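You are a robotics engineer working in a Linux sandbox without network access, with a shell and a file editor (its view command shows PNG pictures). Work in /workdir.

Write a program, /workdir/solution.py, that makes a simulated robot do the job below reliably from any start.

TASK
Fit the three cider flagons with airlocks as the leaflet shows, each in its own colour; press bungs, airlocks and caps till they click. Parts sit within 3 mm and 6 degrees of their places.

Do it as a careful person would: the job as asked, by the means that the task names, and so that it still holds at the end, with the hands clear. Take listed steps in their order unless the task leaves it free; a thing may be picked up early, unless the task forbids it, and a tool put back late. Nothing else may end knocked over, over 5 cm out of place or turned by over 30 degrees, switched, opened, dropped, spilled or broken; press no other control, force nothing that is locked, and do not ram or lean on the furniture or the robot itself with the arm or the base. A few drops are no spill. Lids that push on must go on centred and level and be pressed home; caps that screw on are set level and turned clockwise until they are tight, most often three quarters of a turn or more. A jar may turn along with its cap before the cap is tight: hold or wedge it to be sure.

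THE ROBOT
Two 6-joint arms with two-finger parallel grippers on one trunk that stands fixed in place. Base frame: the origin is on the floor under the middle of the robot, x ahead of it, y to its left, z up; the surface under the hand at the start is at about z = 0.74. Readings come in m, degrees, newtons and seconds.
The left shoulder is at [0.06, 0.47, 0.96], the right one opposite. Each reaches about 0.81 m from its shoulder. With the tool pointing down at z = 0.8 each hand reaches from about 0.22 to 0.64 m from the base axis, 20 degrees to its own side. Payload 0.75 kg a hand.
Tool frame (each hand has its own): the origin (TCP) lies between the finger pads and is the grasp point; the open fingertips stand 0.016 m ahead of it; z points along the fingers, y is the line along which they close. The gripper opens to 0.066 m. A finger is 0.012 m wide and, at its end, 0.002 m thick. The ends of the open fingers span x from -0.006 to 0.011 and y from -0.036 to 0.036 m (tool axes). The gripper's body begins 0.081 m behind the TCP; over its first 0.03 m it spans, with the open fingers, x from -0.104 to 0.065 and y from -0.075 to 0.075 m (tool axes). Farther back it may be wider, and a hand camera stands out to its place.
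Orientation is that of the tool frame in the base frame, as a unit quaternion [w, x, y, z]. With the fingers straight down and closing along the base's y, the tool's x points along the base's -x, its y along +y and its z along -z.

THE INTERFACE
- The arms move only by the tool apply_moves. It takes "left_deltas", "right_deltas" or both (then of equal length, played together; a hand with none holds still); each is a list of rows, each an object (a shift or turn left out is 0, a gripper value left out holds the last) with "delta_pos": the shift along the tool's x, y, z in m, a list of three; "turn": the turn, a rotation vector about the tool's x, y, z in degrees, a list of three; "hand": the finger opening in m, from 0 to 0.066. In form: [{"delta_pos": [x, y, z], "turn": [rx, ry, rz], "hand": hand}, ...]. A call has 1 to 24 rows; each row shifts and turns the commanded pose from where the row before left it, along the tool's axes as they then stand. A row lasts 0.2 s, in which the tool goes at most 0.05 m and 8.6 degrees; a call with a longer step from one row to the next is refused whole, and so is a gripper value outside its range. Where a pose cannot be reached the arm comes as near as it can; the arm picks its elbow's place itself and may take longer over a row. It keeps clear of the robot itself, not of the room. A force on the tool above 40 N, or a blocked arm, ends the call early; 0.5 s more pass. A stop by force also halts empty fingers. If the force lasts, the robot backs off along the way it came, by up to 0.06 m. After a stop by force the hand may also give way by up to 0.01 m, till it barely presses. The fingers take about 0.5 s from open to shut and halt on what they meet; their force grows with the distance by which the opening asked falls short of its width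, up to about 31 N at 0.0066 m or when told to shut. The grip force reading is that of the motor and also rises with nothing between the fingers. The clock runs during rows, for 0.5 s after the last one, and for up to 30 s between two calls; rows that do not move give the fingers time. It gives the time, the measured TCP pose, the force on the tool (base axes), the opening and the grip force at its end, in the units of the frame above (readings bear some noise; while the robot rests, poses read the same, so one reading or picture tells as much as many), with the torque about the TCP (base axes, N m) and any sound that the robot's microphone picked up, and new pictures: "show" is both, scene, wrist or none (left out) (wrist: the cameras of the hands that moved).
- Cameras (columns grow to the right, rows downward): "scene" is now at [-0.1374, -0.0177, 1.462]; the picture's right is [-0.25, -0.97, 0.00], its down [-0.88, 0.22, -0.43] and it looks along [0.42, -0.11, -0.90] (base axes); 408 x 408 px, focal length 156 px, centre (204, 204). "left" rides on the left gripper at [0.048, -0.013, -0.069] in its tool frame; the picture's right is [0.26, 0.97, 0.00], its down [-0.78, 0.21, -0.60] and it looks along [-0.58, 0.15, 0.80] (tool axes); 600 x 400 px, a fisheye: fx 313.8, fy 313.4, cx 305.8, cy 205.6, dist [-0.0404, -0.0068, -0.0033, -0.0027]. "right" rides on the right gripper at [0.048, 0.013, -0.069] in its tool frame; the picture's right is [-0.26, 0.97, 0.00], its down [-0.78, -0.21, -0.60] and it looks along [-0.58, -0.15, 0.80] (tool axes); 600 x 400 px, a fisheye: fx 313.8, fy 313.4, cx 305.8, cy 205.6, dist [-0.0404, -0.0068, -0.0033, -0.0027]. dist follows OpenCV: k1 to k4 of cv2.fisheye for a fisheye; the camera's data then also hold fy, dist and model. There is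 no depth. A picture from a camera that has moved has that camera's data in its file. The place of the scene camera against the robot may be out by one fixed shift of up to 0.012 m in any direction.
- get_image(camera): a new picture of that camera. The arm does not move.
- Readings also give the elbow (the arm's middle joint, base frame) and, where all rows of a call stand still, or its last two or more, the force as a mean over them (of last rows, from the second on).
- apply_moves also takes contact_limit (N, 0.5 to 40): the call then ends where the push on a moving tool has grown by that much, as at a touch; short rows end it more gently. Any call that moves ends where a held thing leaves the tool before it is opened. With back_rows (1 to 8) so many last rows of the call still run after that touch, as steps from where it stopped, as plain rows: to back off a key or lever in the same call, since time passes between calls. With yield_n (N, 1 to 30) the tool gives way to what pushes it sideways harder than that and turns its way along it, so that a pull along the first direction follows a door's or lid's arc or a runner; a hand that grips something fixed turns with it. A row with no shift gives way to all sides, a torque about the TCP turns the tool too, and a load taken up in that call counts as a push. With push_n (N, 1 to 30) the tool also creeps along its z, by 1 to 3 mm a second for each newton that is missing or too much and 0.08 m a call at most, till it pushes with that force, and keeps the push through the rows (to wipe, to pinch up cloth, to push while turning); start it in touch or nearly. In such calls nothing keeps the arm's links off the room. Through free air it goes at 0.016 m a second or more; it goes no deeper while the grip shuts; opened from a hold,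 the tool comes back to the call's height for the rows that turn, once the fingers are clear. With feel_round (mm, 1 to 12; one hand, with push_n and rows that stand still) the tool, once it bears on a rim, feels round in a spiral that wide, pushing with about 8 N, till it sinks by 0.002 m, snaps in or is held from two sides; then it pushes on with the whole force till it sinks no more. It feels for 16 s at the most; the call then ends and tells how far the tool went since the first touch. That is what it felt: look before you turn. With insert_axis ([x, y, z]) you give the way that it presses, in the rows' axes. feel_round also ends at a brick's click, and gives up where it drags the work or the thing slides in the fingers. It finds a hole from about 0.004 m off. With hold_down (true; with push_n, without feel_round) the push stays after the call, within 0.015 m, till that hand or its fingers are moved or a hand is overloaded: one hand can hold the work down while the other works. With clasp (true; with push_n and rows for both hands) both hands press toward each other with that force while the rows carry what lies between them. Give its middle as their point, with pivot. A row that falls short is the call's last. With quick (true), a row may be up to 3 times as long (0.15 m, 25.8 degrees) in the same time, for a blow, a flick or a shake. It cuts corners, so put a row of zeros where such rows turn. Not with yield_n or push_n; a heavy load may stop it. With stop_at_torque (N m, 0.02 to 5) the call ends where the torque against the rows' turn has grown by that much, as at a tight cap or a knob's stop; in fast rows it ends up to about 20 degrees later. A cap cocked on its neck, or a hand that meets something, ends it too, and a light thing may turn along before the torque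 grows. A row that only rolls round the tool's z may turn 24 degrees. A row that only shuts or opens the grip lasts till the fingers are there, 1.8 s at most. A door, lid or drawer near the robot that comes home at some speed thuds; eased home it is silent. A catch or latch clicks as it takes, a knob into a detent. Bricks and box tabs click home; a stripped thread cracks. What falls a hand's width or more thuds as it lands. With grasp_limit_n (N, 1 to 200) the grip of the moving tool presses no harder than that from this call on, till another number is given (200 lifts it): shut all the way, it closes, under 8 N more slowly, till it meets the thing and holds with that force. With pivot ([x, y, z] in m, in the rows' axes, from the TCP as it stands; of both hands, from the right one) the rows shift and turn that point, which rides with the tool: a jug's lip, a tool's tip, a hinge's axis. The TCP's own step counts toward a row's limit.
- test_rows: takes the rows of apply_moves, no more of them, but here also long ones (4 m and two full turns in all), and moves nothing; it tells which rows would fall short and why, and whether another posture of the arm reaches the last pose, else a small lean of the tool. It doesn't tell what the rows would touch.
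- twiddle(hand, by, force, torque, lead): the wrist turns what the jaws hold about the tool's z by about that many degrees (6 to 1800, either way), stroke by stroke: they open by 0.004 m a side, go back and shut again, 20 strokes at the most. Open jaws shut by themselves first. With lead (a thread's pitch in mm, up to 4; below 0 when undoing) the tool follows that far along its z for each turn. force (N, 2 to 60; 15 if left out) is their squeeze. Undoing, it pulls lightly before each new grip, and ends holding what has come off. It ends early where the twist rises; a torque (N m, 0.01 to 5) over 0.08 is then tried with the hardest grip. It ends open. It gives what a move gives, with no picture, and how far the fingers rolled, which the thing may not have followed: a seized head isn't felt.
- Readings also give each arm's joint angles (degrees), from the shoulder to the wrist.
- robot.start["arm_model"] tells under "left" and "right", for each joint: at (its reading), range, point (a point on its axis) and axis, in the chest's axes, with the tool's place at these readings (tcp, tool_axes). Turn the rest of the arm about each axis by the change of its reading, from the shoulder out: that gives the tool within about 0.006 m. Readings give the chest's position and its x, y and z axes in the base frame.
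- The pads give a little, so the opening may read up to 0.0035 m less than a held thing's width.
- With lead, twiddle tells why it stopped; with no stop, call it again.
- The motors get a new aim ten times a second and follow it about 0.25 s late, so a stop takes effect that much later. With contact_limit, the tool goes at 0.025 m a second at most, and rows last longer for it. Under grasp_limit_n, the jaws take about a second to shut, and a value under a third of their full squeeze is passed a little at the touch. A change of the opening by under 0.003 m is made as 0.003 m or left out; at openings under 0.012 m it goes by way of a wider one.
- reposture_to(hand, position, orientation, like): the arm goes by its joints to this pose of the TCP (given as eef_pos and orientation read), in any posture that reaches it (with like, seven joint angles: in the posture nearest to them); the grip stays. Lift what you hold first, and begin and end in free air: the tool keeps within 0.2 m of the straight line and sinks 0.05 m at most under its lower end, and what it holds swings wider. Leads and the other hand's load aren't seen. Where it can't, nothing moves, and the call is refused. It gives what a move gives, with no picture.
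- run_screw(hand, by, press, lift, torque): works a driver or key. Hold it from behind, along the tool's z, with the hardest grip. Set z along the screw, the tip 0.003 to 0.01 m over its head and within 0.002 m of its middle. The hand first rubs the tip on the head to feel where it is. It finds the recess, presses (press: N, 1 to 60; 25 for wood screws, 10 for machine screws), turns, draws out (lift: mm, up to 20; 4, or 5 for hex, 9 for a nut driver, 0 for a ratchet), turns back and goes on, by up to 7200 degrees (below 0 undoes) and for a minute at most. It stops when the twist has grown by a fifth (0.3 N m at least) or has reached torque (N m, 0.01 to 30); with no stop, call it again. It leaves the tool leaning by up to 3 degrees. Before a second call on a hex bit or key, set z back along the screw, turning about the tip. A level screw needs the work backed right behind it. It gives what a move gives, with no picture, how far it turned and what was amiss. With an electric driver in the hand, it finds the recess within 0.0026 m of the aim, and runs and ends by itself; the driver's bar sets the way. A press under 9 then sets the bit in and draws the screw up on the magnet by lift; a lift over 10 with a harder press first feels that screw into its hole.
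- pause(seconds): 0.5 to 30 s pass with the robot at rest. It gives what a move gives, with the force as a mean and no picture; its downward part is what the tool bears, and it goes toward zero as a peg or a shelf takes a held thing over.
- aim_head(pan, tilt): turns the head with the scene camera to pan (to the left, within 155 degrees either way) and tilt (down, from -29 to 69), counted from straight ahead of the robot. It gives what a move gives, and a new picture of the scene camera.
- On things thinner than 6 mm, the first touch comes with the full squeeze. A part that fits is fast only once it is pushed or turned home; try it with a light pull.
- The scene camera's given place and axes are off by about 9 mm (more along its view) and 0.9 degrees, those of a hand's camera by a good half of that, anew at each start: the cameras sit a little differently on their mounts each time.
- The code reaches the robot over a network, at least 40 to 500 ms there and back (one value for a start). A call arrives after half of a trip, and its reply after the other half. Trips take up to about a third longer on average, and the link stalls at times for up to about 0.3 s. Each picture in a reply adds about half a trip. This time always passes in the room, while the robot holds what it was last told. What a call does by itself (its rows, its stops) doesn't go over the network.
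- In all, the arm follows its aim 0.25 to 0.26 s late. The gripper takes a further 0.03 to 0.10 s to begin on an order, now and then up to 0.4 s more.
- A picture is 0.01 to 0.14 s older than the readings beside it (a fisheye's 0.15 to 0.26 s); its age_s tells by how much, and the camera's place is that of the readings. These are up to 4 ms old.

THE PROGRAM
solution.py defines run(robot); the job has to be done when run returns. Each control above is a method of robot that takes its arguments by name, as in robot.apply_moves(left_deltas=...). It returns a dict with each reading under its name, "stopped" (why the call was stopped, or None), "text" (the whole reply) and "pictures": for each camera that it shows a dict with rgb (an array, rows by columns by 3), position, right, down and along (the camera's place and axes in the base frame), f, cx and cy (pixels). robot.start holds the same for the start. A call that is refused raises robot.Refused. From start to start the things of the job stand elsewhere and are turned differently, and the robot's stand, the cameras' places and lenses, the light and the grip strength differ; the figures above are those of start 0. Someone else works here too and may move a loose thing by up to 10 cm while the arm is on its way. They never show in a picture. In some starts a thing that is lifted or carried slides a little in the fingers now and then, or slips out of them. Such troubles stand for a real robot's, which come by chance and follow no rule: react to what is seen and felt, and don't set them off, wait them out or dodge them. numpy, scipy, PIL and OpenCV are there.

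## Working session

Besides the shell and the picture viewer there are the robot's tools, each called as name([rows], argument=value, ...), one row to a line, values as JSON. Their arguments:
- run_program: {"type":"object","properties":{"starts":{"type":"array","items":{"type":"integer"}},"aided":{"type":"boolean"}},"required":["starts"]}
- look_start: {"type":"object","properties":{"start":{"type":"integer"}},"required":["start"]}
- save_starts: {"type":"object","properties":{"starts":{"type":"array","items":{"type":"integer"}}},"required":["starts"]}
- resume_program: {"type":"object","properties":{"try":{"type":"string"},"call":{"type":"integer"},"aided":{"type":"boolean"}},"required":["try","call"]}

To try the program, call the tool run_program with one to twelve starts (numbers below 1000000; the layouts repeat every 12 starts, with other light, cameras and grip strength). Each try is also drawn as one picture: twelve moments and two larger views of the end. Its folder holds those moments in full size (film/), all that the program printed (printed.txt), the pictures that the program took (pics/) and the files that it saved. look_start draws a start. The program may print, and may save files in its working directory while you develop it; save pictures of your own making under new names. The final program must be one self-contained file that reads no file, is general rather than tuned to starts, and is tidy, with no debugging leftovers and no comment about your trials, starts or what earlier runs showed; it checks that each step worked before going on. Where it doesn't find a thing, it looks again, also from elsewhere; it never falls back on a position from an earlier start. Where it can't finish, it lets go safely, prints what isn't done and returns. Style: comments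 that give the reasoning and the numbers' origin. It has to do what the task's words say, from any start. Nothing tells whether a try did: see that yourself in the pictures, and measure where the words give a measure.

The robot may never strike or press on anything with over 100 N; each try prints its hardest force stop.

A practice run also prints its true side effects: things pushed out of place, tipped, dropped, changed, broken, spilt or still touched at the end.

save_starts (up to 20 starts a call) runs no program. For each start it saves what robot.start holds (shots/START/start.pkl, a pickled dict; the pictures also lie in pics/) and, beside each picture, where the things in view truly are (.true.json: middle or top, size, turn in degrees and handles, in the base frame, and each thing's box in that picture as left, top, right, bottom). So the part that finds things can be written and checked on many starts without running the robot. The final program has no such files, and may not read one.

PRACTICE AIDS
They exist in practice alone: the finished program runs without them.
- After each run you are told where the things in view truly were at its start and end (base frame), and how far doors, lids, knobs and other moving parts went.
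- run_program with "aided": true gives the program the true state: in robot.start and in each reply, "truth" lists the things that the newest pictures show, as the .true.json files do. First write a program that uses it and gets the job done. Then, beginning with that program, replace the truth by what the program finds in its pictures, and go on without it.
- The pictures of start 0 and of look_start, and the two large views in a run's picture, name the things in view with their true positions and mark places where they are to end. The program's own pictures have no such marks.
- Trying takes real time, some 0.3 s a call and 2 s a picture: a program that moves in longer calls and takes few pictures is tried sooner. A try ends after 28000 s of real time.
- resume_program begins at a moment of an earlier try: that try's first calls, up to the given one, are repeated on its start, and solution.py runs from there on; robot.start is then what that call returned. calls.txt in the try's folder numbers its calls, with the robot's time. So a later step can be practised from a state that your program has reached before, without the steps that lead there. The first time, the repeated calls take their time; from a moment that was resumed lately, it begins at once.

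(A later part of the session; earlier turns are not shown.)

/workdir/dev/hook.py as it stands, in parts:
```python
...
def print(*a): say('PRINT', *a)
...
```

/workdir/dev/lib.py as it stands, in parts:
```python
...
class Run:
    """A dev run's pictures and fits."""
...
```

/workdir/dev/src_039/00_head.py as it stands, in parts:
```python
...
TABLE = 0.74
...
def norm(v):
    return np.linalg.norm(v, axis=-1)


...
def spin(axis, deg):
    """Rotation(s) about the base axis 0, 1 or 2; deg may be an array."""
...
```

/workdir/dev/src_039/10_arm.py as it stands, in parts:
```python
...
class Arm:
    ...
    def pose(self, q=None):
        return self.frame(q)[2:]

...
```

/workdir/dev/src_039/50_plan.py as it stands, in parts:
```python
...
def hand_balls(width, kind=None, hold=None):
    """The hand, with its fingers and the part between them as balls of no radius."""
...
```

run_program(starts=[36,37,38,39,40,41,42,43,44,45,46,47], aided=true)

```text
start 36: the program ran to its end; ended at 1029 s after 663 calls; force stops 0; side effects: none; picture: runs/040_start36/film.png
truly, at the start (base frame, m): red neck ring middle [0.33, -0.066, 0.746], turned 128.0 degrees; float bell middle [0.3, -0.524, 0.761], turned 119.0 degrees; green neck ring middle [0.528, 0.039, 0.746], turned -149.0 degrees; float bell middle [0.256, -0.506, 0.761], turned -14.0 degrees; purple neck ring middle [0.263, -0.424, 0.746], turned -10.0 degrees; red bung middle [0.499, -0.054, 0.753], turned -123.0 degrees; red airlock middle [0.528, -0.306, 0.757], turned -53.0 degrees; red dust cap middle [0.292, -0.618, 0.751], turned -7.0 degrees; green bung middle [0.569, -0.221, 0.753], turned 10.0 degrees; green airlock middle [0.514, -0.599, 0.757], turned -160.0 degrees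; green dust cap middle [0.592, -0.408, 0.751], turned -29.0 degrees; purple bung middle [0.34, 0.169, 0.753], turned 45.0 degrees; purple airlock middle [0.46, -0.725, 0.757], turned -94.0 degrees; purple dust cap middle [0.298, -0.172, 0.751], turned -130.0 degrees; flagon carrier middle [0.4, -0.3, 0.81], turned -90.0 degrees
truly, at the end (base frame, m): red neck ring middle [0.399, -0.191, 0.858], turned 46.0 degrees; float bell middle [0.4, -0.3, 0.932], turned 29.0 degrees; green neck ring middle [0.4, -0.299, 0.858], turned 135.0 degrees; float bell middle [0.4, -0.41, 0.932], turned -119.0 degrees; purple neck ring middle [0.399, -0.41, 0.858], turned -55.0 degrees; red bung middle [0.4, -0.19, 0.879], turned -129.0 degrees; red dust cap middle [0.4, -0.19, 0.948], turned -60.0 degrees; green bung middle [0.4, -0.3, 0.879], turned 12.0 degrees; green airlock middle [0.4, -0.3, 0.909], turned -169.0 degrees; green dust cap middle [0.4, -0.3, 0.948], turned -60.0 degrees; purple bung middle [0.4, -0.41, 0.879], turned 45.0 degrees; purple airlock middle [0.4, -0.41, 0.909], turned 167.0 degrees; purple dust cap middle [0.4, -0.41, 0.948], turned -61.0 degrees; airlock stand middle [0.395, -0.62, 0.753], turned -90.0 degrees

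start 37: the program ran to its end; ended at 1344 s after 849 calls; force stops 0; side effects: none; picture: runs/040_start37/film.png
truly, at the start (base frame, m): red neck ring middle [0.334, 0.011, 0.746], turned 142.0 degrees; float bell middle [0.303, -0.546, 0.761], turned -2.0 degrees; green neck ring middle [0.54, 0.075, 0.746], turned 138.0 degrees; float bell middle [0.59, -0.256, 0.761], turned -161.0 degrees; purple neck ring middle [0.388, 0.161, 0.746], turned -54.0 degrees; float bell middle [0.286, -0.604, 0.761], turned -96.0 degrees; red bung middle [0.558, -0.089, 0.753], turned -50.0 degrees; red airlock middle [0.606, -0.433, 0.757], turned 21.0 degrees; red dust cap middle [0.641, -0.577, 0.751], turned 155.0 degrees; green bung middle [0.589, 0.168, 0.753], turned -10.0 degrees; green airlock middle [0.541, -0.466, 0.757], turned -94.0 degrees; green dust cap middle [0.3, -0.417, 0.751], turned -174.0 degrees; purple bung middle [0.306, 0.16, 0.753], turned 153.0 degrees; purple airlock middle [0.331, -0.257, 0.757], turned -5.0 degrees; purple dust cap middle [0.586, -0.173, 0.751], turned -101.0 degrees; flagon carrier middle [0.45, -0.2, 0.81], turned -90.0 degrees
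truly, at the end (base frame, m): red neck ring middle [0.449, -0.088, 0.858], turned 155.0 degrees; float bell middle [0.449, -0.307, 0.932], turned -99.0 degrees; green neck ring middle [0.45, -0.196, 0.858], turned 5.0 degrees; float bell middle [0.449, -0.197, 0.932], turned -146.0 degrees; purple neck ring middle [0.449, -0.306, 0.858], turned 111.0 degrees; red airlock middle [0.449, -0.088, 0.909], turned 130.0 degrees; red dust cap middle [0.449, -0.088, 0.948], turned -151.0 degrees; green bung middle [0.449, -0.198, 0.879], turned -39.0 degrees; green airlock middle [0.449, -0.198, 0.909], turned -114.0 degrees; green dust cap middle [0.449, -0.198, 0.948], turned 81.0 degrees; purple bung middle [0.449, -0.308, 0.879], turned 58.0 degrees; purple airlock middle [0.449, -0.308, 0.909], turned 168.0 degrees; purple dust cap middle [0.449, -0.308, 0.948], turned -131.0 degrees; airlock stand middle [0.417, -0.529, 0.753], turned -98.0 degrees

start 38: the program ran to its end; ended at 1335 s after 723 calls; force stops 0; side effects: none; picture: runs/040_start38/film.png
truly, at the start (base frame, m): red neck ring middle [0.534, 0.217, 0.746], turned 115.0 degrees; float bell middle [0.587, -0.083, 0.761], turned -38.0 degrees; green neck ring middle [0.37, 0.222, 0.746], turned -85.0 degrees; float bell middle [0.538, -0.166, 0.761], turned 156.0 degrees; purple neck ring middle [0.373, 0.331, 0.746], turned -167.0 degrees; float bell middle [0.557, -0.541, 0.761], turned 138.0 degrees; red bung middle [0.641, 0.114, 0.753], turned -44.0 degrees; red airlock middle [0.316, -0.61, 0.757], turned -54.0 degrees; red dust cap middle [0.57, -0.464, 0.751], turned -29.0 degrees; green bung middle [0.504, 0.299, 0.753], turned -75.0 degrees; green airlock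 middle [0.664, -0.374, 0.757], turned 125.0 degrees; green dust cap middle [0.58, -0.334, 0.751], turned -67.0 degrees; purple bung middle [0.392, 0.136, 0.753], turned 136.0 degrees; purple airlock middle [0.342, -0.491, 0.757], turned -64.0 degrees; purple dust cap middle [0.319, -0.206, 0.751], turned -135.0 degrees; flagon carrier middle [0.45, -0.1, 0.81], turned -90.0 degrees
truly, at the end (base frame, m): red neck ring middle [0.45, 0.01, 0.858], turned 100.0 degrees; float bell middle [0.45, -0.21, 0.932], turned -53.0 degrees; green neck ring middle [0.45, -0.101, 0.858], turned 1.0 degrees; float bell middle [0.45, -0.1, 0.932], turned -39.0 degrees; purple neck ring middle [0.449, -0.21, 0.858], turned 110.0 degrees; red bung middle [0.45, 0.01, 0.879], turned -82.0 degrees; red airlock middle [0.45, 0.01, 0.909], turned -166.0 degrees; red dust cap middle [0.45, 0.01, 0.949], turned 76.0 degrees; green bung middle [0.45, -0.1, 0.879], turned -45.0 degrees; green airlock middle [0.45, -0.1, 0.909], turned -174.0 degrees; green dust cap middle [0.45, -0.1, 0.948], turned -37.0 degrees; purple bung middle [0.45, -0.21, 0.879], turned 31.0 degrees; purple airlock middle [0.45, -0.21, 0.909], turned 176.0 degrees; purple dust cap middle [0.45, -0.21, 0.948], turned -60.0 degrees; airlock stand middle [0.445, -0.42, 0.753], turned -90.0 degrees

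start 39: the program ran to its end; ended at 1790 s after 1081 calls; force stops 0; side effects: none; picture: runs/040_start39/film.png
truly, at the start (base frame, m): red neck ring middle [0.426, 0.333, 0.746], turned -153.0 degrees; float bell middle [0.597, 0.116, 0.761], turned -147.0 degrees; green neck ring middle [0.699, 0.522, 0.746], turned -160.0 degrees; float bell middle [0.334, -0.317, 0.761], turned 166.0 degrees; purple neck ring middle [0.372, 0.111, 0.746], turned 154.0 degrees; float bell middle [0.345, -0.444, 0.761], turned 147.0 degrees; red bung middle [0.367, 0.423, 0.753], turned -63.0 degrees; red airlock middle [0.653, -0.371, 0.757], turned 67.0 degrees; red dust cap middle [0.646, -0.224, 0.751], turned 145.0 degrees; green bung middle [0.536, 0.354, 0.753], turned 67.0 degrees; green airlock middle [0.723, -0.2, 0.757], turned -58.0 degrees; green dust cap middle [0.618, -0.006, 0.751], turned -94.0 degrees; purple bung middle [0.377, 0.224, 0.753], turned 48.0 degrees; purple airlock middle [0.396, -0.176, 0.757], turned -9.0 degrees; purple dust cap middle [0.402, -0.095, 0.751], turned -3.0 degrees; flagon carrier middle [0.5, 0.05, 0.81], turned -90.0 degrees
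truly, at the end (base frame, m): red neck ring middle [0.496, 0.205, 0.858], turned 109.0 degrees; float bell middle [0.497, 0.095, 0.932], turned -140.0 degrees; green neck ring middle [0.498, 0.095, 0.858], turned 156.0 degrees; float bell middle [0.499, -0.016, 0.932], turned 99.0 degrees; purple neck ring middle [0.5, -0.015, 0.858], turned -108.0 degrees; float bell middle [0.497, 0.205, 0.932], turned -85.0 degrees; red bung middle [0.497, 0.205, 0.879], turned 165.0 degrees; red airlock middle [0.497, 0.205, 0.909], turned 178.0 degrees; red dust cap middle [0.497, 0.205, 0.948], turned -117.0 degrees; green bung middle [0.498, 0.095, 0.879], turned 38.0 degrees; green airlock middle [0.498, 0.095, 0.909], turned -111.0 degrees; green dust cap middle [0.498, 0.095, 0.948], turned -64.0 degrees; purple bung middle [0.5, -0.015, 0.879], turned 49.0 degrees; purple airlock middle [0.5, -0.015, 0.909], turned -174.0 degrees; purple dust cap middle [0.499, -0.015, 0.949], turned 147.0 degrees

start 40: the program ran to its end; ended at 1652 s after 952 calls; force stops 1, the hardest at 40 N; side effects: none; picture: runs/040_start40/film.png
truly, at the start (base frame, m): red neck ring middle [0.373, 0.087, 0.746], turned -84.0 degrees; float bell middle [0.385, -0.139, 0.761], turned 84.0 degrees; green neck ring middle [0.656, 0.262, 0.746], turned -32.0 degrees; float bell middle [0.335, -0.323, 0.761], turned -24.0 degrees; purple neck ring middle [0.357, 0.238, 0.746], turned 4.0 degrees; float bell middle [0.653, -0.459, 0.761], turned -157.0 degrees; red bung middle [0.638, 0.401, 0.753], turned 2.0 degrees; red airlock middle [0.408, -0.435, 0.757], turned 130.0 degrees; red dust cap middle [0.397, -0.059, 0.751], turned -127.0 degrees; green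 bung middle [0.585, 0.185, 0.753], turned 83.0 degrees; green airlock middle [0.39, -0.31, 0.757], turned -87.0 degrees; green dust cap middle [0.66, -0.238, 0.751], turned -13.0 degrees; purple bung middle [0.491, 0.328, 0.753], turned 31.0 degrees; purple airlock middle [0.635, -0.009, 0.757], turned 123.0 degrees; purple dust cap middle [0.593, -0.309, 0.751], turned -14.0 degrees; flagon carrier middle [0.5, -0.05, 0.81], turned -90.0 degrees
truly, at the end (base frame, m): red neck ring middle [0.495, 0.055, 0.858], turned 43.0 degrees; float bell middle [0.498, -0.056, 0.932], turned 143.0 degrees; green neck ring middle [0.497, -0.056, 0.858], turned -25.0 degrees; float bell middle [0.5, -0.165, 0.932], turned 103.0 degrees; purple neck ring middle [0.499, -0.165, 0.858], turned -74.0 degrees; float bell middle [0.494, 0.055, 0.932], turned -52.0 degrees; red bung middle [0.495, 0.055, 0.879], turned -34.0 degrees; red airlock middle [0.495, 0.055, 0.909], turned -177.0 degrees; red dust cap middle [0.495, 0.055, 0.948], turned -159.0 degrees; green bung middle [0.498, -0.055, 0.879], turned 107.0 degrees; green airlock middle [0.498, -0.055, 0.909], turned -176.0 degrees; green dust cap middle [0.498, -0.055, 0.948], turned 9.0 degrees; purple bung middle [0.5, -0.165, 0.879], turned -36.0 degrees; purple airlock middle [0.5, -0.165, 0.909], turned -153.0 degrees; purple dust cap middle [0.5, -0.165, 0.948], turned 10.0 degrees

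start 41: the program ran to its end; ended at 1342 s after 763 calls; force stops 0; side effects: none; picture: runs/040_start41/film.png
truly, at the start (base frame, m): red neck ring middle [0.316, 0.061, 0.746], turned 137.0 degrees; float bell middle [0.613, -0.13, 0.761], turned -65.0 degrees; green neck ring middle [0.469, 0.175, 0.746], turned -41.0 degrees; float bell middle [0.584, -0.297, 0.761], turned 159.0 degrees; purple neck ring middle [0.3, -0.055, 0.746], turned 87.0 degrees; float bell middle [0.613, -0.416, 0.761], turned 139.0 degrees; red bung middle [0.534, 0.392, 0.753], turned 140.0 degrees; red airlock middle [0.302, -0.136, 0.757], turned 135.0 degrees; red dust cap middle [0.539, -0.473, 0.751], turned -138.0 degrees; green bung middle [0.382, 0.357, 0.753], turned 147.0 degrees; green airlock middle [0.402, -0.533, 0.757], turned 92.0 degrees; green dust cap middle [0.335, -0.34, 0.751], turned 99.0 degrees; purple bung middle [0.591, 0.177, 0.753], turned -147.0 degrees; purple airlock middle [0.329, -0.218, 0.757], turned -159.0 degrees; purple dust cap middle [0.31, -0.444, 0.751], turned 87.0 degrees; flagon carrier middle [0.45, -0.1, 0.81], turned -90.0 degrees
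truly, at the end (base frame, m): red neck ring middle [0.449, 0.011, 0.858], turned 91.0 degrees; float bell middle [0.449, -0.1, 0.932], turned -80.0 degrees; green neck ring middle [0.45, -0.1, 0.858], turned 4.0 degrees; float bell middle [0.45, -0.21, 0.932], turned 174.0 degrees; purple neck ring middle [0.45, -0.209, 0.858], turned 74.0 degrees; red bung middle [0.45, 0.01, 0.879], turned 41.0 degrees; red airlock middle [0.45, 0.01, 0.909], turned -171.0 degrees; red dust cap middle [0.45, 0.01, 0.949], turned -40.0 degrees; green bung middle [0.45, -0.1, 0.879], turned 26.0 degrees; green airlock middle [0.45, -0.1, 0.909], turned -157.0 degrees; green dust cap middle [0.45, -0.1, 0.948], turned -134.0 degrees; purple bung middle [0.45, -0.21, 0.879], turned 167.0 degrees; purple airlock middle [0.45, -0.21, 0.909], turned -174.0 degrees; purple dust cap middle [0.45, -0.21, 0.948], turned -106.0 degrees; airlock stand middle [0.445, -0.42, 0.753], turned -90.0 degrees

start 42: the program ran to its end; ended at 1470 s after 779 calls; force stops 0; side effects: none; picture: runs/040_start42/film.png
truly, at the start (base frame, m): red neck ring middle [0.358, 0.34, 0.746], turned 88.0 degrees; float bell middle [0.555, 0.114, 0.761], turned 91.0 degrees; green neck ring middle [0.508, 0.367, 0.746], turned -117.0 degrees; float bell middle [0.545, -0.407, 0.761], turned -145.0 degrees; purple neck ring middle [0.503, 0.252, 0.746], turned 171.0 degrees; float bell middle [0.309, -0.436, 0.761], turned 128.0 degrees; red bung middle [0.662, 0.248, 0.753], turned -132.0 degrees; red airlock middle [0.549, -0.014, 0.757], turned -34.0 degrees; red dust cap middle [0.338, -0.229, 0.751], turned -16.0 degrees; green bung middle [0.546, 0.449, 0.753], turned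 147.0 degrees; green airlock middle [0.601, -0.312, 0.757], turned -115.0 degrees; green dust cap middle [0.359, -0.353, 0.751], turned 134.0 degrees; purple bung middle [0.388, 0.249, 0.753], turned 158.0 degrees; purple airlock middle [0.327, -0.072, 0.757], turned 126.0 degrees; purple dust cap middle [0.558, -0.089, 0.751], turned 56.0 degrees; flagon carrier middle [0.45, 0.0, 0.81], turned -90.0 degrees
truly, at the end (base frame, m): red neck ring middle [0.449, 0.11, 0.858], turned -151.0 degrees; green neck ring middle [0.447, 0.0, 0.858], turned 131.0 degrees; float bell middle [0.445, -0.111, 0.932], turned -104.0 degrees; purple neck ring middle [0.446, -0.111, 0.858], turned -152.0 degrees; float bell middle [0.45, 0.11, 0.932], turned 7.0 degrees; red bung middle [0.45, 0.11, 0.879], turned -147.0 degrees; red airlock middle [0.45, 0.11, 0.909], turned -136.0 degrees; red dust cap middle [0.45, 0.11, 0.949], turned 81.0 degrees; green bung middle [0.448, 0.0, 0.879], turned 34.0 degrees; green airlock middle [0.448, 0.0, 0.909], turned -160.0 degrees; green dust cap middle [0.448, 0.0, 0.948], turned -100.0 degrees; purple bung middle [0.446, -0.11, 0.879], turned -151.0 degrees; purple airlock middle [0.446, -0.11, 0.909], turned 172.0 degrees; purple dust cap middle [0.446, -0.11, 0.948], turned 21.0 degrees

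start 43: the program ran to its end; ended at 1680 s after 933 calls; force stops 1, the hardest at 40 N; side effects: none; picture: runs/040_start43/film.png
truly, at the start (base frame, m): red neck ring middle [0.362, 0.049, 0.746], turned 127.0 degrees; float bell middle [0.358, -0.227, 0.761], turned -16.0 degrees; green neck ring middle [0.441, 0.369, 0.746], turned -85.0 degrees; float bell middle [0.573, -0.353, 0.761], turned 98.0 degrees; purple neck ring middle [0.64, -0.035, 0.746], turned -56.0 degrees; float bell middle [0.668, -0.289, 0.761], turned 67.0 degrees; red bung middle [0.497, 0.272, 0.753], turned -34.0 degrees; red airlock middle [0.628, -0.165, 0.757], turned 34.0 degrees; red dust cap middle [0.354, -0.343, 0.751], turned -43.0 degrees; green bung middle [0.396, 0.22, 0.753], turned -61.0 degrees; green airlock middle [0.479, -0.154, 0.757], turned -3.0 degrees; green dust cap middle [0.58, -0.263, 0.751], turned 145.0 degrees; purple bung middle [0.356, 0.452, 0.753], turned 43.0 degrees; purple airlock middle [0.503, -0.421, 0.757], turned -173.0 degrees; purple dust cap middle [0.397, -0.136, 0.751], turned -69.0 degrees; flagon carrier middle [0.5, 0.05, 0.81], turned -90.0 degrees
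truly, at the end (base frame, m): red neck ring middle [0.501, 0.166, 0.858], turned 179.0 degrees; float bell middle [0.501, 0.056, 0.932], turned 109.0 degrees; green neck ring middle [0.501, 0.056, 0.858], turned -2.0 degrees; purple neck ring middle [0.501, -0.054, 0.858], turned -59.0 degrees; float bell middle [0.5, -0.054, 0.932], turned 97.0 degrees; red bung middle [0.501, 0.166, 0.879], turned 1.0 degrees; red airlock middle [0.501, 0.166, 0.909], turned 156.0 degrees; red dust cap middle [0.501, 0.166, 0.948], turned 51.0 degrees; green bung middle [0.501, 0.056, 0.879], turned -146.0 degrees; green airlock middle [0.501, 0.056, 0.909], turned -68.0 degrees; green dust cap middle [0.501, 0.056, 0.948], turned 100.0 degrees; purple bung middle [0.501, -0.054, 0.879], turned 82.0 degrees; purple airlock middle [0.501, -0.054, 0.909], turned 170.0 degrees; purple dust cap middle [0.501, -0.054, 0.948], turned -1.0 degrees

start 44: the program ran to its end; ended at 1132 s after 675 calls; force stops 0; side effects: none; picture: runs/040_start44/film.png
truly, at the start (base frame, m): red neck ring middle [0.427, 0.127, 0.746], turned 119.0 degrees; float bell middle [0.68, -0.583, 0.761], turned -75.0 degrees; green neck ring middle [0.325, -0.011, 0.746], turned -5.0 degrees; purple neck ring middle [0.453, 0.026, 0.746], turned 159.0 degrees; float bell middle [0.567, -0.501, 0.761], turned -37.0 degrees; red bung middle [0.42, 0.263, 0.753], turned 153.0 degrees; red airlock middle [0.536, -0.745, 0.757], turned -76.0 degrees; red dust cap middle [0.59, -0.405, 0.751], turned -48.0 degrees; green bung middle [0.349, -0.136, 0.753], turned 27.0 degrees; green airlock middle [0.514, -0.458, 0.757], turned 47.0 degrees; green dust cap middle [0.331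, -0.486, 0.751], turned -172.0 degrees; purple bung middle [0.573, -0.248, 0.753], turned 99.0 degrees; purple airlock middle [0.294, -0.251, 0.757], turned -109.0 degrees; purple dust cap middle [0.365, -0.729, 0.751], turned 62.0 degrees; flagon carrier middle [0.45, -0.25, 0.81], turned -90.0 degrees; airlock stand middle [0.445, -0.57, 0.753], turned -90.0 degrees
truly, at the end (base frame, m): red neck ring middle [0.449, -0.139, 0.858], turned 51.0 degrees; green neck ring middle [0.45, -0.251, 0.858], turned -36.0 degrees; float bell middle [0.45, -0.36, 0.932], turned 42.0 degrees; purple neck ring middle [0.448, -0.36, 0.858], turned 91.0 degrees; float bell middle [0.45, -0.25, 0.932], turned 0.0 degrees; red bung middle [0.45, -0.14, 0.879], turned -156.0 degrees; red dust cap middle [0.45, -0.14, 0.948], turned -16.0 degrees; green bung middle [0.45, -0.25, 0.879], turned 41.0 degrees; green airlock middle [0.45, -0.25, 0.909], turned 78.0 degrees; green dust cap middle [0.45, -0.25, 0.948], turned -6.0 degrees; purple bung middle [0.45, -0.36, 0.879], turned -22.0 degrees; purple airlock middle [0.45, -0.36, 0.909], turned 180.0 degrees; purple dust cap middle [0.45, -0.36, 0.948], turned -155.0 degrees; airlock stand middle [0.445, -0.57, 0.753], turned -90.0 degrees

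start 45: the program ran to its end; ended at 1182 s after 557 calls; force stops 0; side effects: ci bell0 is still touched; picture: runs/040_start45/film.png
truly, at the start (base frame, m): red neck ring middle [0.352, 0.252, 0.746], turned 66.0 degrees; float bell middle [0.629, -0.216, 0.761], turned -99.0 degrees; green neck ring middle [0.374, 0.108, 0.746], turned -63.0 degrees; float bell middle [0.349, -0.352, 0.761], turned 122.0 degrees; purple neck ring middle [0.531, 0.272, 0.746], turned -63.0 degrees; float bell middle [0.364, -0.569, 0.761], turned -164.0 degrees; red bung middle [0.623, 0.136, 0.753], turned -56.0 degrees; red airlock middle [0.647, -0.596, 0.757], turned 76.0 degrees; red dust cap middle [0.741, -0.356, 0.751], turned -39.0 degrees; green bung middle [0.344, -0.087, 0.753], turned -116.0 degrees; green airlock middle [0.592, -0.484, 0.757], turned -156.0 degrees; green dust cap middle [0.513, -0.629, 0.751], turned -18.0 degrees; purple bung middle [0.708, 0.256, 0.753], turned 167.0 degrees; purple airlock middle [0.626, -0.05, 0.757], turned -51.0 degrees; purple dust cap middle [0.399, -0.222, 0.751], turned 59.0 degrees; flagon carrier middle [0.5, -0.15, 0.81], turned -90.0 degrees
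truly, at the end (base frame, m): red neck ring middle [0.496, -0.039, 0.858], turned 126.0 degrees; float bell middle [0.317, -0.628, 1.089], turned -142.0 degrees; green neck ring middle [0.497, -0.151, 0.858], turned -115.0 degrees; float bell middle [0.349, -0.352, 0.761], turned 122.0 degrees; purple neck ring middle [0.496, -0.261, 0.858], turned -137.0 degrees; float bell middle [0.364, -0.569, 0.761], turned -164.0 degrees; red bung middle [0.497, -0.04, 0.879], turned -47.0 degrees; red airlock middle [0.497, -0.04, 0.909], turned -164.0 degrees; red dust cap middle [0.741, -0.356, 0.751], turned -39.0 degrees; green bung middle [0.497, -0.15, 0.879], turned -87.0 degrees; green airlock middle [0.497, -0.15, 0.909], turned -165.0 degrees; green dust cap middle [0.513, -0.629, 0.751], turned -18.0 degrees; purple bung middle [0.498, -0.26, 0.879], turned 162.0 degrees; purple airlock middle [0.498, -0.26, 0.909], turned -130.0 degrees; purple dust cap middle [0.344, -0.195, 0.751], turned -1.0 degrees; airlock stand middle [0.495, -0.47, 0.753], turned -90.0 degrees

start 46: the program ran to its end; ended at 1386 s after 856 calls; force stops 0; side effects: none; picture: runs/040_start46/film.png
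truly, at the start (base frame, m): red neck ring middle [0.323, 0.224, 0.746], turned -134.0 degrees; green neck ring middle [0.298, 0.382, 0.746], turned -79.0 degrees; purple neck ring middle [0.572, 0.001, 0.746], turned -2.0 degrees; float bell middle [0.373, -0.29, 0.761], turned 46.0 degrees; red bung middle [0.667, 0.357, 0.753], turned 133.0 degrees; red airlock middle [0.574, -0.102, 0.757], turned 75.0 degrees; red dust cap middle [0.553, -0.228, 0.751], turned 126.0 degrees; green bung middle [0.569, 0.287, 0.753], turned 155.0 degrees; green airlock middle [0.577, -0.433, 0.757], turned -64.0 degrees; green dust cap middle [0.675, -0.234, 0.751], turned 1.0 degrees; purple bung middle [0.558, 0.212, 0.753], turned -36.0 degrees; purple airlock middle [0.304, -0.254, 0.757], turned -177.0 degrees; purple dust cap middle [0.33, -0.094, 0.751], turned -157.0 degrees; flagon carrier middle [0.45, 0.0, 0.81], turned -90.0 degrees
truly, at the end (base frame, m): red neck ring middle [0.448, 0.112, 0.858], turned 121.0 degrees; float bell middle [0.449, 0.11, 0.932], turned 65.0 degrees; green neck ring middle [0.449, 0.001, 0.858], turned 112.0 degrees; float bell middle [0.45, -0.109, 0.932], turned 59.0 degrees; purple neck ring middle [0.45, -0.11, 0.858], turned 60.0 degrees; float bell middle [0.449, 0.0, 0.932], turned 152.0 degrees; red bung middle [0.449, 0.111, 0.879], turned 118.0 degrees; red airlock middle [0.449, 0.111, 0.909], turned -150.0 degrees; red dust cap middle [0.449, 0.111, 0.949], turned 96.0 degrees; green bung middle [0.45, 0.001, 0.879], turned 87.0 degrees; green airlock middle [0.45, 0.001, 0.909], turned -155.0 degrees; green dust cap middle [0.45, 0.001, 0.948], turned 40.0 degrees; purple bung middle [0.451, -0.109, 0.879], turned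 -6.0 degrees; purple airlock middle [0.451, -0.109, 0.909], turned -109.0 degrees; purple dust cap middle [0.451, -0.109, 0.948], turned -97.0 degrees

start 47: the program ran to its end; ended at 1121 s after 653 calls; force stops 0; side effects: none; picture: runs/040_start47/film.png
truly, at the start (base frame, m): red neck ring middle [0.287, -0.126, 0.746], turned -15.0 degrees; float bell middle [0.392, -0.728, 0.761], turned -9.0 degrees; green neck ring middle [0.252, 0.121, 0.746], turned -87.0 degrees; float bell middle [0.293, -0.493, 0.761], turned 117.0 degrees; purple neck ring middle [0.581, 0.011, 0.746], turned 133.0 degrees; float bell middle [0.333, -0.615, 0.761], turned -2.0 degrees; red bung middle [0.549, 0.207, 0.753], turned -129.0 degrees; red airlock middle [0.55, -0.412, 0.757], turned -174.0 degrees; red dust cap middle [0.317, -0.763, 0.751], turned 18.0 degrees; green bung middle [0.563, -0.156, 0.753], turned 74.0 degrees; green airlock middle [0.52, -0.52, 0.757], turned -60.0 degrees; green dust cap middle [0.554, -0.615, 0.751], turned 141.0 degrees; purple bung middle [0.542, -0.243, 0.753], turned 58.0 degrees; purple airlock middle [0.29, -0.377, 0.757], turned 114.0 degrees; purple dust cap middle [0.511, -0.334, 0.751], turned 13.0 degrees; flagon carrier middle [0.4, -0.25, 0.81], turned -90.0 degrees
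truly, at the end (base frame, m): red neck ring middle [0.4, -0.14, 0.858], turned 45.0 degrees; float bell middle [0.4, -0.14, 0.932], turned 141.0 degrees; green neck ring middle [0.4, -0.25, 0.858], turned 123.0 degrees; float bell middle [0.399, -0.25, 0.932], turned -78.0 degrees; purple neck ring middle [0.4, -0.36, 0.858], turned 58.0 degrees; float bell middle [0.4, -0.36, 0.932], turned 163.0 degrees; red bung middle [0.4, -0.14, 0.879], turned -106.0 degrees; red airlock middle [0.4, -0.14, 0.909], turned -173.0 degrees; red dust cap middle [0.4, -0.14, 0.948], turned -147.0 degrees; green bung middle [0.4, -0.25, 0.879], turned 44.0 degrees; green airlock middle [0.4, -0.25, 0.909], turned -169.0 degrees; green dust cap middle [0.4, -0.25, 0.948], turned -144.0 degrees; purple bung middle [0.4, -0.36, 0.879], turned 33.0 degrees; purple airlock middle [0.4, -0.36, 0.909], turned -173.0 degrees; purple dust cap middle [0.4, -0.36, 0.948], turned -112.0 degrees; airlock stand middle [0.395, -0.57, 0.753], turned -90.0 degrees
```

```bash
cd /workdir; for s in $(seq 36 47); do echo "== $s snaps $(grep -c '!! .*snap' runs/040_start$s/log.txt)"; grep -E "PRINT|Trace|!!|press_by" runs/040_start$s/log.txt | grep -v '!! snap None' | cut -c1-170 | head -24; done
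```

```text
== 36 snaps 9
663 PRINT all three airlocks are fitted
== 37 snaps 10
47 PRINT fitting the green ring: the green ring has been moved
815   !! snap, pop None 
825 press_by_sides red bung clock 1299.5
849 PRINT all three airlocks are fitted
== 38 snaps 10
48 PRINT fitting the green ring: the green ring has been moved
483 PRINT fitting the white bell: there is no free way
646   !! pop None 
723 PRINT all three airlocks are fitted
== 39 snaps 10
141   !! None stopped in row 2 (left hand): the held thing left the tool; the commanded pose is now the  
152 PRINT sliding the carrier: stopped in row 2 (left hand): the held thing left the tool; the commanded pose is now the measured one
164   !! None stopped in row 2 (left hand): the held thing left the tool; the commanded pose is now the  
175 PRINT sliding the carrier: stopped in row 2 (left hand): the held thing left the tool; the commanded pose is now the measured one
830 PRINT fitting the white bell: the white bell has been moved
1045   !! snap, pop None 
1057 press_by_sides red bung clock 1750.8
1081 PRINT all three airlocks are fitted
== 40 snaps 11
736   !! pop None 
770   !! None stopped in row 3 (right hand): the force on the tool passed its limit at 40 N (the reading 
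770 PRINT fitting the green cap: stopped in row 3 (right hand): the force on the tool passed its limit at 40 N (the readings are from after the stop); the commanded pose 
800 press_by_sides green bung clock 1397.4
899   !! pop None 
926 press_by_sides red bung clock 1604.3
952 PRINT all three airlocks are fitted
== 41 snaps 9
524 PRINT fitting the white bell: the white bell did not go in
763 PRINT all three airlocks are fitted
== 42 snaps 9
779 PRINT all three airlocks are fitted
== 43 snaps 9
168   !! None stopped in row 1 (right hand): the force on the tool passed its limit at 40 N (the reading 
179 PRINT sliding the carrier: stopped in row 1 (right hand): the force on the tool passed its limit at 40 N (the readings are from after the stop); the commanded pose is
457 PRINT fitting the green airlock: the green airlock has been moved
471 PRINT fitting the green airlock: the green airlock has turned in the fingers
933 PRINT all three airlocks are fitted
== 44 snaps 11
552   !! snap, pop None 
562 press_by_sides green bung clock 948.9
659   !! pop None 
675 PRINT all three airlocks are fitted
== 45 snaps 6
555 PRINT fitting the white bell: there is no free way
555 PRINT fitting the white bell: there is no free way
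555 PRINT fitting the white bell: there is no free way
555 PRINT fitting the white bell: there is no free way
555 PRINT fitting the white bell: there is no free way
555 PRINT fitting the white bell: there is no free way
555 PRINT fitting the white bell: there is no free way
555 PRINT fitting the white bell: there is no free way
555 PRINT fitting the white bell: there is no free way
555 PRINT fitting the white bell: there is no free way
555 PRINT fitting the white bell: there is no free way
555 PRINT fitting the white bell: there is no free way
555 PRINT fitting the white bell: there is no free way
555 PRINT fitting the white bell: there is no free way
555 PRINT fitting the white bell: there is no free way
555 PRINT fitting the white bell: there is no free way
555 PRINT stopped: fitting the white bell failed
557 PRINT not done: white bell, white bell, white bell, red cap, green cap, purple cap
== 46 snaps 9
336 PRINT fitting the red bung: the red bung has been moved
667 PRINT fitting the white bell: a place is out of reach
856 PRINT all three airlocks are fitted
== 47 snaps 9
653 PRINT all three airlocks are fitted
```

```bash
cd /workdir; awk '$1>=530' runs/040_start45/log.txt | cut -c1-170 | head -40; echo; awk '$1>=470 && $1<=486' runs/040_start38/log.txt | grep -v " go" | cut -c1-170 | head; echo;  grep -E "swing|found row" runs/040_start39/log.txt | cut -c1-120;  grep -E "swing|found row" runs/040_start43/log.txt | cut -c1-120
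```

```text
530        go1 z 965.7 miss [-0.5 -0.4 -2.4] F [-15.1 -15.6  -5.8] 
531        go1 z 965.7 miss [-0.1  0.5 -0.4] F [ 9.9 11.2 -0.4] 
532        go1 z 959.5 miss [-0.7  0.   3.4] F [17.8 17.3  3. ] 
533        push [500.3 -31.3 962.8] F [14.1 14.5  5. ]
534        push [499.2 -32.7 962.8] F [-1.1 -1.9  0.3]
535        push [499.6 -32.5 962.5] F [10.9 11.9  8.9]
536        push [499.1 -32.4 962.1] F [8.2 8.  9.6]
537        push [498.6 -32.7 962.1] F [ 8.6  8.8 12.7]
538        push [498.6 -33.2 961.8] F [ 9.9 10.3 16.6]
539   !! snap None 
539        push [498.2 -33.8 961.4] F [-2.7 -3.1 11.4]
541 prepare bell clock 1141.9
541 take white bell [ 636.4 -207.7  761.5] clock 1141.9
541 arrive right lean 15 roll 0 cost 0.0 q [27 60 45 -9 61  8] clock 1141.9
544      v98 see_loose white bell q 0.71 n 114 moved [-1.9 -0.7  3.6] 1.4° est-true [5.5 7.6 4.1] ttilt 0
545        go5 z 814.9 miss [-1.5 -1.  -1. ] F [-4.3 -2.2  2.4] 
546      v99 see_loose white bell q 0.91 n 167 moved [ 0.4 -0.   2.7] 0.9° est-true [5.9 7.6 3.2] ttilt 0
547        go1 z 804.0 miss [0.8 0.7 3.6] F [-4.5 -1.2  3.7] 
548        go1 z 804.0 miss [0.2 0.6 1.7] F [-1.5 -1.4  2.9] 
549        go1 z 804.0 miss [0.2 0.5 0.8] F [-5.8 -3.4  2.3] 
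550        go1 z 794.3 miss [ 1.   1.4 -1.9] F [-18.4 -10.3   2.1] 
551        go1 z 794.3 miss [-1.2  0.3  0.3] F [21.3 10.5 -3.9] 
552        go1 z 794.3 miss [-0.6  0.2 -0.8] F [-18.9  -9.5   1.7] 
553        grip 21.0 18.5
555      v100 see_held white bell q 0.90 n 155 moved [ 0.5 -0.1 -0.1] 1.1° est-true [6.  8.7 2.6] ttilt 1
555 insert 1 clock 1169.6
555 arrive right lean 14 roll 0 cost 0.1 q [39 30 65 -8 72  4] clock 1169.6
555 PRINT fitting the white bell: there is no free way
555 insert 1 clock 1169.6
555 arrive right lean 14 roll 0 cost 0.1 q [ 38  31  65  -4  73 -13] clock 1169.6
555 PRINT fitting the white bell: there is no free way
555 insert 1 clock 1169.6
555 arrive right lean 14 roll 0 cost 0.1 q [ 40  31  63 -12  74  21] clock 1169.6
555 PRINT fitting the white bell: there is no free way
555 insert 1 clock 1169.6
555 arrive right lean 14 roll 0 cost 0.1 q [ 36  31  63   0  74 -30] clock 1169.6
555 PRINT fitting the white bell: there is no free way
555 put_down None clock 1169.6
555 arrive right lean 14 roll 0 cost 0.0 q [63 57 51 -6 60 -2] clock 1169.6
555 PRINT fitting the white bell: there is no free way

474        push [455.5   9.6 965.4] F [ 7.2 -8.5  2.2]
475        push [455.   10.1 965.4] F [ 0.8 -0.6  0.7]
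476        push [454.6  10.3 965.3] F [-1.3  1.8  1.7]
477        push [454.6  10.4 965.1] F [ 1.9 -1.8  5.9]
478        push [455.   10.5 963.9] F [  9.1 -10.3  15. ]
479        push [454.5  10.6 963.6] F [  8.8 -10.   16.8]
480   !! snap None 
480        push [454.6  10.7 963.4] F [ 6.6 -7.1 17.2]
482 prepare bell clock 913.4
482 take white bell [ 544.5 -168.   761.5] clock 913.4

96 swing -1 94 row [506.   51.7 880. ] yaw -0.1 clock 204.6
131 found row [459.2  65.3 880. ] -15.8290911919328
131 swing 1 93 row [459.2  65.3 880. ] yaw -15.8 clock 260.4
152 found row [449.2  69.6 880. ] -12.424759734696385
152 swing 1 73 row [449.2  69.6 880. ] yaw -12.4 clock 297.1
175 found row [433.3  75.1 880. ] -6.9052601241090175
175 swing 1 41 row [433.3  75.1 880. ] yaw -6.9 clock 336.4
196 found row [412.5  80.4 880. ] -0.24856325721013214
260 swing -1 -94 row [412.5  80.4 880. ] yaw -0.2 clock 486.9
288 found row [460.6  89.5 880. ] 15.0690303018622
288 swing 1 -90 row [460.6  89.5 880. ] yaw 15.1 clock 532.0
315 found row [505.2  97.2 880. ] 0.37471083848448233
44 swing -1 70 row [496.3  54.7 880. ] yaw 0.4 clock 79.4
89 found row [492.6  56.2 880. ] -0.4810288468070289
89 swing -1 63 row [492.6  56.2 880. ] yaw -0.5 clock 176.3
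119 found row [461.1  62.8 880. ] -10.985678931459882
159 swing -1 -68 row [461.1  62.8 880. ] yaw -11.0 clock 328.4
179 found row [460.7  62.  880. ] -10.982469826722859
179 swing -1 -69 row [460.7  62.  880. ] yaw -11.0 clock 370.7
208 found row [497.2  60.9 880. ] 0.5082775803264594
```

```bash
cd /workdir; awk '$1>=44 && $1<=118' runs/040_start43/log.txt | grep -E "go1|grip|arrive|swing" | cut -c1-110 | awk 'NR<=16 || NR>=32' | sed 's/       / /'; awk '$1>=159 && $1<=170' runs/040_start43/log.txt | grep -E "go1|grip|arrive|swing" | cut -c1-110; awk '$1>=131 && $1<=165' runs/040_start39/log.txt | grep -E "go1|grip|arrive|swing" | cut -c1-110
```

```text
44 swing -1 70 row [496.3  54.7 880. ] yaw 0.4 clock 79.4
44 arrive right lean 60 roll 7 cost 5.3 q [  58   41  106 -104   45  151] clock 79.4
49  go1 z 799.6 miss [-0.1 -0.4 -0.9] F [-5.  -6.2  5.1] 
50  grip 12.6 32.7
51  go1 z 798.7 miss [ 6.8 -6.2  0.3] F [ 7.  -5.4 -2.4] load 6.6
52  go1 z 798.7 miss [ 6.3 -6.1  0.5] F [14.9  3.1 -4.3] load 10.4
53  go1 z 798.7 miss [ 6.2 -6.1  0.5] F [14.1  1.3 -5.3] load 13.9
54  go1 z 798.7 miss [ 7.  -6.3  0.6] F [13.5 -3.5 -2.8] load 17.3
55  go1 z 798.7 miss [ 6.2 -6.4  0.9] F [15.5 -3.8 -3.2] load 21.2
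56  go1 z 798.7 miss [ 5.7 -6.3  1.1] F [14.2 -2.9  1.3] load 21.9
57  go1 z 798.7 miss [ 5.6 -6.2  1.4] F [ 9.9 -9.9  2.6] load 21.9
58  go1 z 798.7 miss [ 6.6 -6.3  1.5] F [ 10.2 -11.6   2.8] load 21.9
59  go1 z 798.7 miss [ 6.9 -6.1  1.4] F [ 10.4 -11.6   2.7] load 21.9
60  go1 z 798.7 miss [ 6.7 -6.1  1.3] F [17.8  1.6 -3.1] load 21.9
61  go1 z 798.7 miss [ 5.4 -6.4  1.5] F [13.7 -7.   2.7] load 21.9
62  go1 z 798.7 miss [ 6.9 -6.6  1.5] F [12.4 -9.1  2.3] load 21.9
78  go1 z 798.7 miss [ 6.9 -6.3  2. ] F [12.2 -6.4  3.3] load 21.9
79  go1 z 798.7 miss [ 6.9 -6.3  2. ] F [13.  -6.9  3.2] load 21.9
80  go1 z 798.7 miss [ 6.9 -6.4  2. ] F [13.8 -6.1  3.2] load 21.9
89 swing -1 63 row [492.6  56.2 880. ] yaw -0.5 clock 176.3
89 arrive right lean 60 roll 7 cost 5.3 q [  59   41  106 -102   46  150] clock 176.3
95  go1 z 799.6 miss [-0.6 -0.4 -0.5] F [-3.8 -5.3  4.6] 
96  grip 12.6 33.1
97  go1 z 799.1 miss [ 4.6 -5.6 -1. ] F [ 7.5 -0.6 -6.1] load 6.6
98  go1 z 799.1 miss [ 4.2 -5.7 -0.9] F [ 12.5   3.2 -11.4] load 9.2
99  go1 z 799.1 miss [ 3.9 -5.2 -0.8] F [ 9.  -0.9 -7. ] load 11.7
100  go1 z 799.1 miss [ 3.2 -5.  -0.8] F [ 7.7 -7.2 -1.4] load 13.9
101  go1 z 799.1 miss [ 2.4 -4.7 -0.9] F [ 8.4 -7.7  0.8] load 15.8
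102  go1 z 799.1 miss [ 2.3 -4.4 -0.7] F [ 9.6 -7.2 -0.2] load 17.3
103  go1 z 799.1 miss [ 0.4 -3.8 -0.7] F [  7.8 -10.5   0.1] load 18.7
104  go1 z 799.1 miss [-0.1 -3.9 -0.8] F [  7.7 -10.7   0.8] load 19.1
105  go1 z 799.1 miss [-1.  -3.5 -0.5] F [  5.6 -10.5  -0.4] load 19.3
106  go1 z 799.1 miss [ 0.8 -3.7 -0.3] F [  7.4 -12.    0.7] load 19.0
107  go1 z 799.1 miss [ 0.2 -3.  -0.2] F [  7.3 -12.7   0.2] load 19.8
108  go1 z 799.1 miss [ 0.3 -2.7 -0.2] F [  7.  -12.6   0.6] load 20.2
159 swing -1 -68 row [461.1  62.8 880. ] yaw -11.0 clock 328.4
159 arrive right lean 60 roll 7 cost 3.3 q [ 69  43 101 -82  58 147] clock 328.4
163        go1 z 799.6 miss [2.2 5.3 9.6] F [-3.5 -5.7 12.1] 
164        go1 z 799.6 miss [2.5 5.6 9.6] F [ 0.8  0.9 14.2] 
165        go1 z 799.6 miss [2.8 4.9 9.1] F [ 1.6  5.4 16.6] 
166        go1 z 799.6 miss [2.8 4.6 9.1] F [ 3.2  4.4 18.3] 
167        go1 z 799.6 miss [2.8 4.5 9. ] F [ 2.   6.1 20.2] 
131 swing 1 93 row [459.2  65.3 880. ] yaw -15.8 clock 260.4
131 arrive left lean -10 roll -15 cost 5.4 q [-21  60  43 -17  89   1] clock 260.4
135        go1 z 802.0 miss [-0.   0.4 -0.3] F [23.3 -9.1 -4. ] 
136        grip 13.3 33.0
137        go1 z 801.8 miss [1.7 0.6 0.6] F [ 31.2 -12.1  -0.9] load 6.6
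138        go1 z 801.8 miss [1.7 1.1 1.6] F [ 30.  -10.8  -1.2] load 7.4
139        go1 z 801.8 miss [2.9 1.  2.5] F [30.7 -9.5 -6.6] load 8.2
140        go1 z 801.8 miss [2.9 1.5 3.6] F [29.6 -8.8 -5.4] load 9.6
152 swing 1 73 row [449.2  69.6 880. ] yaw -12.4 clock 297.1
152 arrive left lean -10 roll -15 cost 5.4 q [-21  53  57 -17  81   0] clock 297.1
156        go1 z 802.0 miss [-1.1 -0.5 -0.6] F [-0.8  1.   3.1] 
157        grip 13.5 32.9
158        go1 z 801.5 miss [ 2.   1.7 -0.6] F [29.2 -8.8 -7.3] load 6.6
159        go1 z 801.5 miss [1.2 2.6 0.4] F [28.8 -8.5 -7.2] load 7.5
160        go1 z 801.5 miss [1.6 2.8 1. ] F [27.7 -6.3 -8. ] load 7.9
161        go1 z 801.5 miss [2.1 3.3 1.7] F [26.2 -6.5 -6.5] load 8.5
162        go1 z 801.5 miss [3.  3.4 2.9] F [26.8 -6.7 -5.9] load 9.4
163        go1 z 801.5 miss [2.9 4.  3.8] F [26.  -6.3 -5.6] load 10.8
```

```bash
cd /workdir/dev; awk '$1>=119 && $1<=162' ../runs/040_start43/log.txt | grep -E "take|put_down|est-true" | cut -c1-150;  python - <<'E'
from lib import *
R=Run('040_start43'); a=R.arms['right']
class L: state=None
a.link=L
for c in (49,62,100,162,163,166):
    L.state=R.D['calls'][c-1]; tcp,Rm=a.pose(); B=hand_balls(L.state['right_width']); P=tcp+B[:,:3]@Rm.T
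    n=[i for i,x in enumerate(R.D['looks']) if x['call']>(44 if c<110 else 168)][0] if c>110 or c<80 else [i for i,x in enumerate(R.D['looks']) if x['call']>80][0]
    T={}
    for m in (n,n+1):
        for i,t in enumerate(R.D['looks'][m]['truth']): T[t['name'],tuple(t['centre'])]=t
    print(c,'tcp',tcp*1000,'z',Rm[:,2],'y',Rm[:,1],'lowest body',(P[:,2]-B[:,3])[B[:,3]>0].min()*1000)
    for (nm,cc),t in T.items():
        d=norm(P-cc)-B[:,3]
        if d.min()<.05 or 'carrier' in nm: print('    ',nm,cc,t['yaw'],'%.0f'%(d.min()*1000),B[d.argmin()]*1000)
    if c==166:
        t=[t for t in T.values() if 'carrier' in t['name']][0]; ax=spin(2,t['yaw']+90); tips=P[:10]; print(((tips-np.r_[t['centre'][:2],TABLE])@ax*1000))
        Q=(P-np.r_[t['centre'][:2],TABLE])@ax*1000; i=np.argsort(np.hypot(Q[:,0],Q[:,1]+110)-B[:,3]*1000)[:6]; print(np.c_[Q[i],B[i]*1000])
E
```

```text
119 take purple ring [639.4 -33.1 746. ] clock 236.8
124      v23 see_loose purple ring q 0.94 n 151 moved [-1.7 -1.   3.2] 0.2° est-true [-2.3  0.9  3.2] ttilt 0
126      v24 see_loose purple ring q 0.93 n 214 moved [-0.3 -0.3  3.3] 0.3° est-true [-2.6  0.7  3.3] ttilt 0
135      v25 see_held purple ring q 0.99 n 178 moved [0.4 0.1 0.8] 0.3° est-true [-2.5  0.9  3.3] ttilt 1
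135 put_down [ 390. -430.  746.] clock 271.3
142 take green airlock [ 477.9 -153.   757. ] clock 286.4
145      v26 see_loose green airlock q 0.89 n 254 moved [ 0.2 -1.   2.5] 0.5° est-true [-0.9  0.   2.5] ttilt 90
147      v27 see_loose green airlock q 0.90 n 294 moved [ 0.1 -0.3  2.2] 0.4° est-true [-0.8 -0.3  2.2] ttilt 90
153      v28 see_held green airlock q 0.86 n 256 moved [-0.1 -0.2 -0.4] 0.2° est-true [-0.9 -0.5  1.9] ttilt 90
153 put_down [ 530. -520.  757.] clock 316.4
49 tcp [ 449.05 -116.06  798.74] z [ 0.86  0.07 -0.5 ] y [-0.01  0.99  0.13] lowest body 770.9332558204924
     float bell (0.358, -0.227, 0.761) -16.0 48 [ 30. -78. -73.   3.]
     green airlock (0.479, -0.154, 0.757) -3.0 39 [  7.3 -15.9  18.    0. ]
     purple dust cap (0.397, -0.136, 0.751) -69.0 45 [ 65. -30. -70.   3.]
     flagon carrier (0.496, 0.051, 0.81) -91.0 147 [-10.  78. -73.   3.]
62 tcp [ 440.42 -120.2   800.25] z [ 0.87  0.02 -0.49] y [0.04 0.99 0.11] lowest body 772.155257943598
     float bell (0.358, -0.227, 0.761) -16.0 48 [ 30. -78. -73.   3.]
     green airlock (0.479, -0.154, 0.757) -3.0 47 [ 7.3  -8.15 18.    0.  ]
     purple dust cap (0.397, -0.136, 0.751) -69.0 47 [ 16.5  -26.05 -25.     0.  ]
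     flagon carrier (0.496, 0.051, 0.81) -91.0 150 [-10.  78. -73.   3.]
100 tcp [ 430.48 -116.11  798.32] z [ 0.87  0.01 -0.5 ] y [0.06 0.99 0.12] lowest body 770.4922245200663
     purple dust cap (0.397, -0.136, 0.751) -69.0 42 [ 13.5 -21.7 -15.    0. ]
     flagon carrier (0.496, 0.051, 0.81) -91.0 154 [-30.  78. -73.   3.]
162 tcp [374.62 -91.66 808.95] z [ 0.86 -0.1  -0.5 ] y [0.19 0.97 0.13] lowest body 780.8428351065842
     flagon carrier (0.464, 0.057, 0.81) -101.0 153 [-7.32 20.86  3.    0.  ]
163 tcp [383.56 -89.57 809.15] z [ 0.87 -0.09 -0.48] y [0.18 0.97 0.14] lowest body 779.3753761437056
     flagon carrier (0.464, 0.057, 0.81) -101.0 147 [-10.29  24.15  -5.     0.  ]
166 tcp [384.18 -90.28 808.66] z [ 0.87 -0.09 -0.48] y [0.18 0.97 0.14] lowest body 778.6111363681805
     flagon carrier (0.464, 0.057, 0.81) -101.0 147 [-10.29  24.    -5.     0.  ]
[[ -33.13 -171.48   60.4 ]
 [ -37.88 -170.35   51.91]
 [ -33.1  -173.36   60.14]
 [ -37.85 -172.23   51.64]
 [ -35.48 -172.8    55.89]
 [ -33.48 -145.84   64.02]
 [ -38.23 -144.7    55.52]
 [ -33.5  -143.96   64.28]
 [ -38.25 -142.82   55.79]
 [ -35.88 -143.39   60.04]]
[[ -33.5  -143.96   64.28   -2.5    14.85   18.      0.  ]
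 [ -35.88 -143.39   60.04    2.4    14.85   18.      0.  ]
 [ -33.48 -145.84   64.02   -2.5    12.95   18.      0.  ]
 [ -36.65 -143.5    66.96   -3.24   15.72   14.      0.  ]
 [ -38.25 -142.82   55.79    7.3    14.85   18.      0.  ]
 [ -39.31 -142.87   62.22    2.23   15.72   14.      0.  ]]
```

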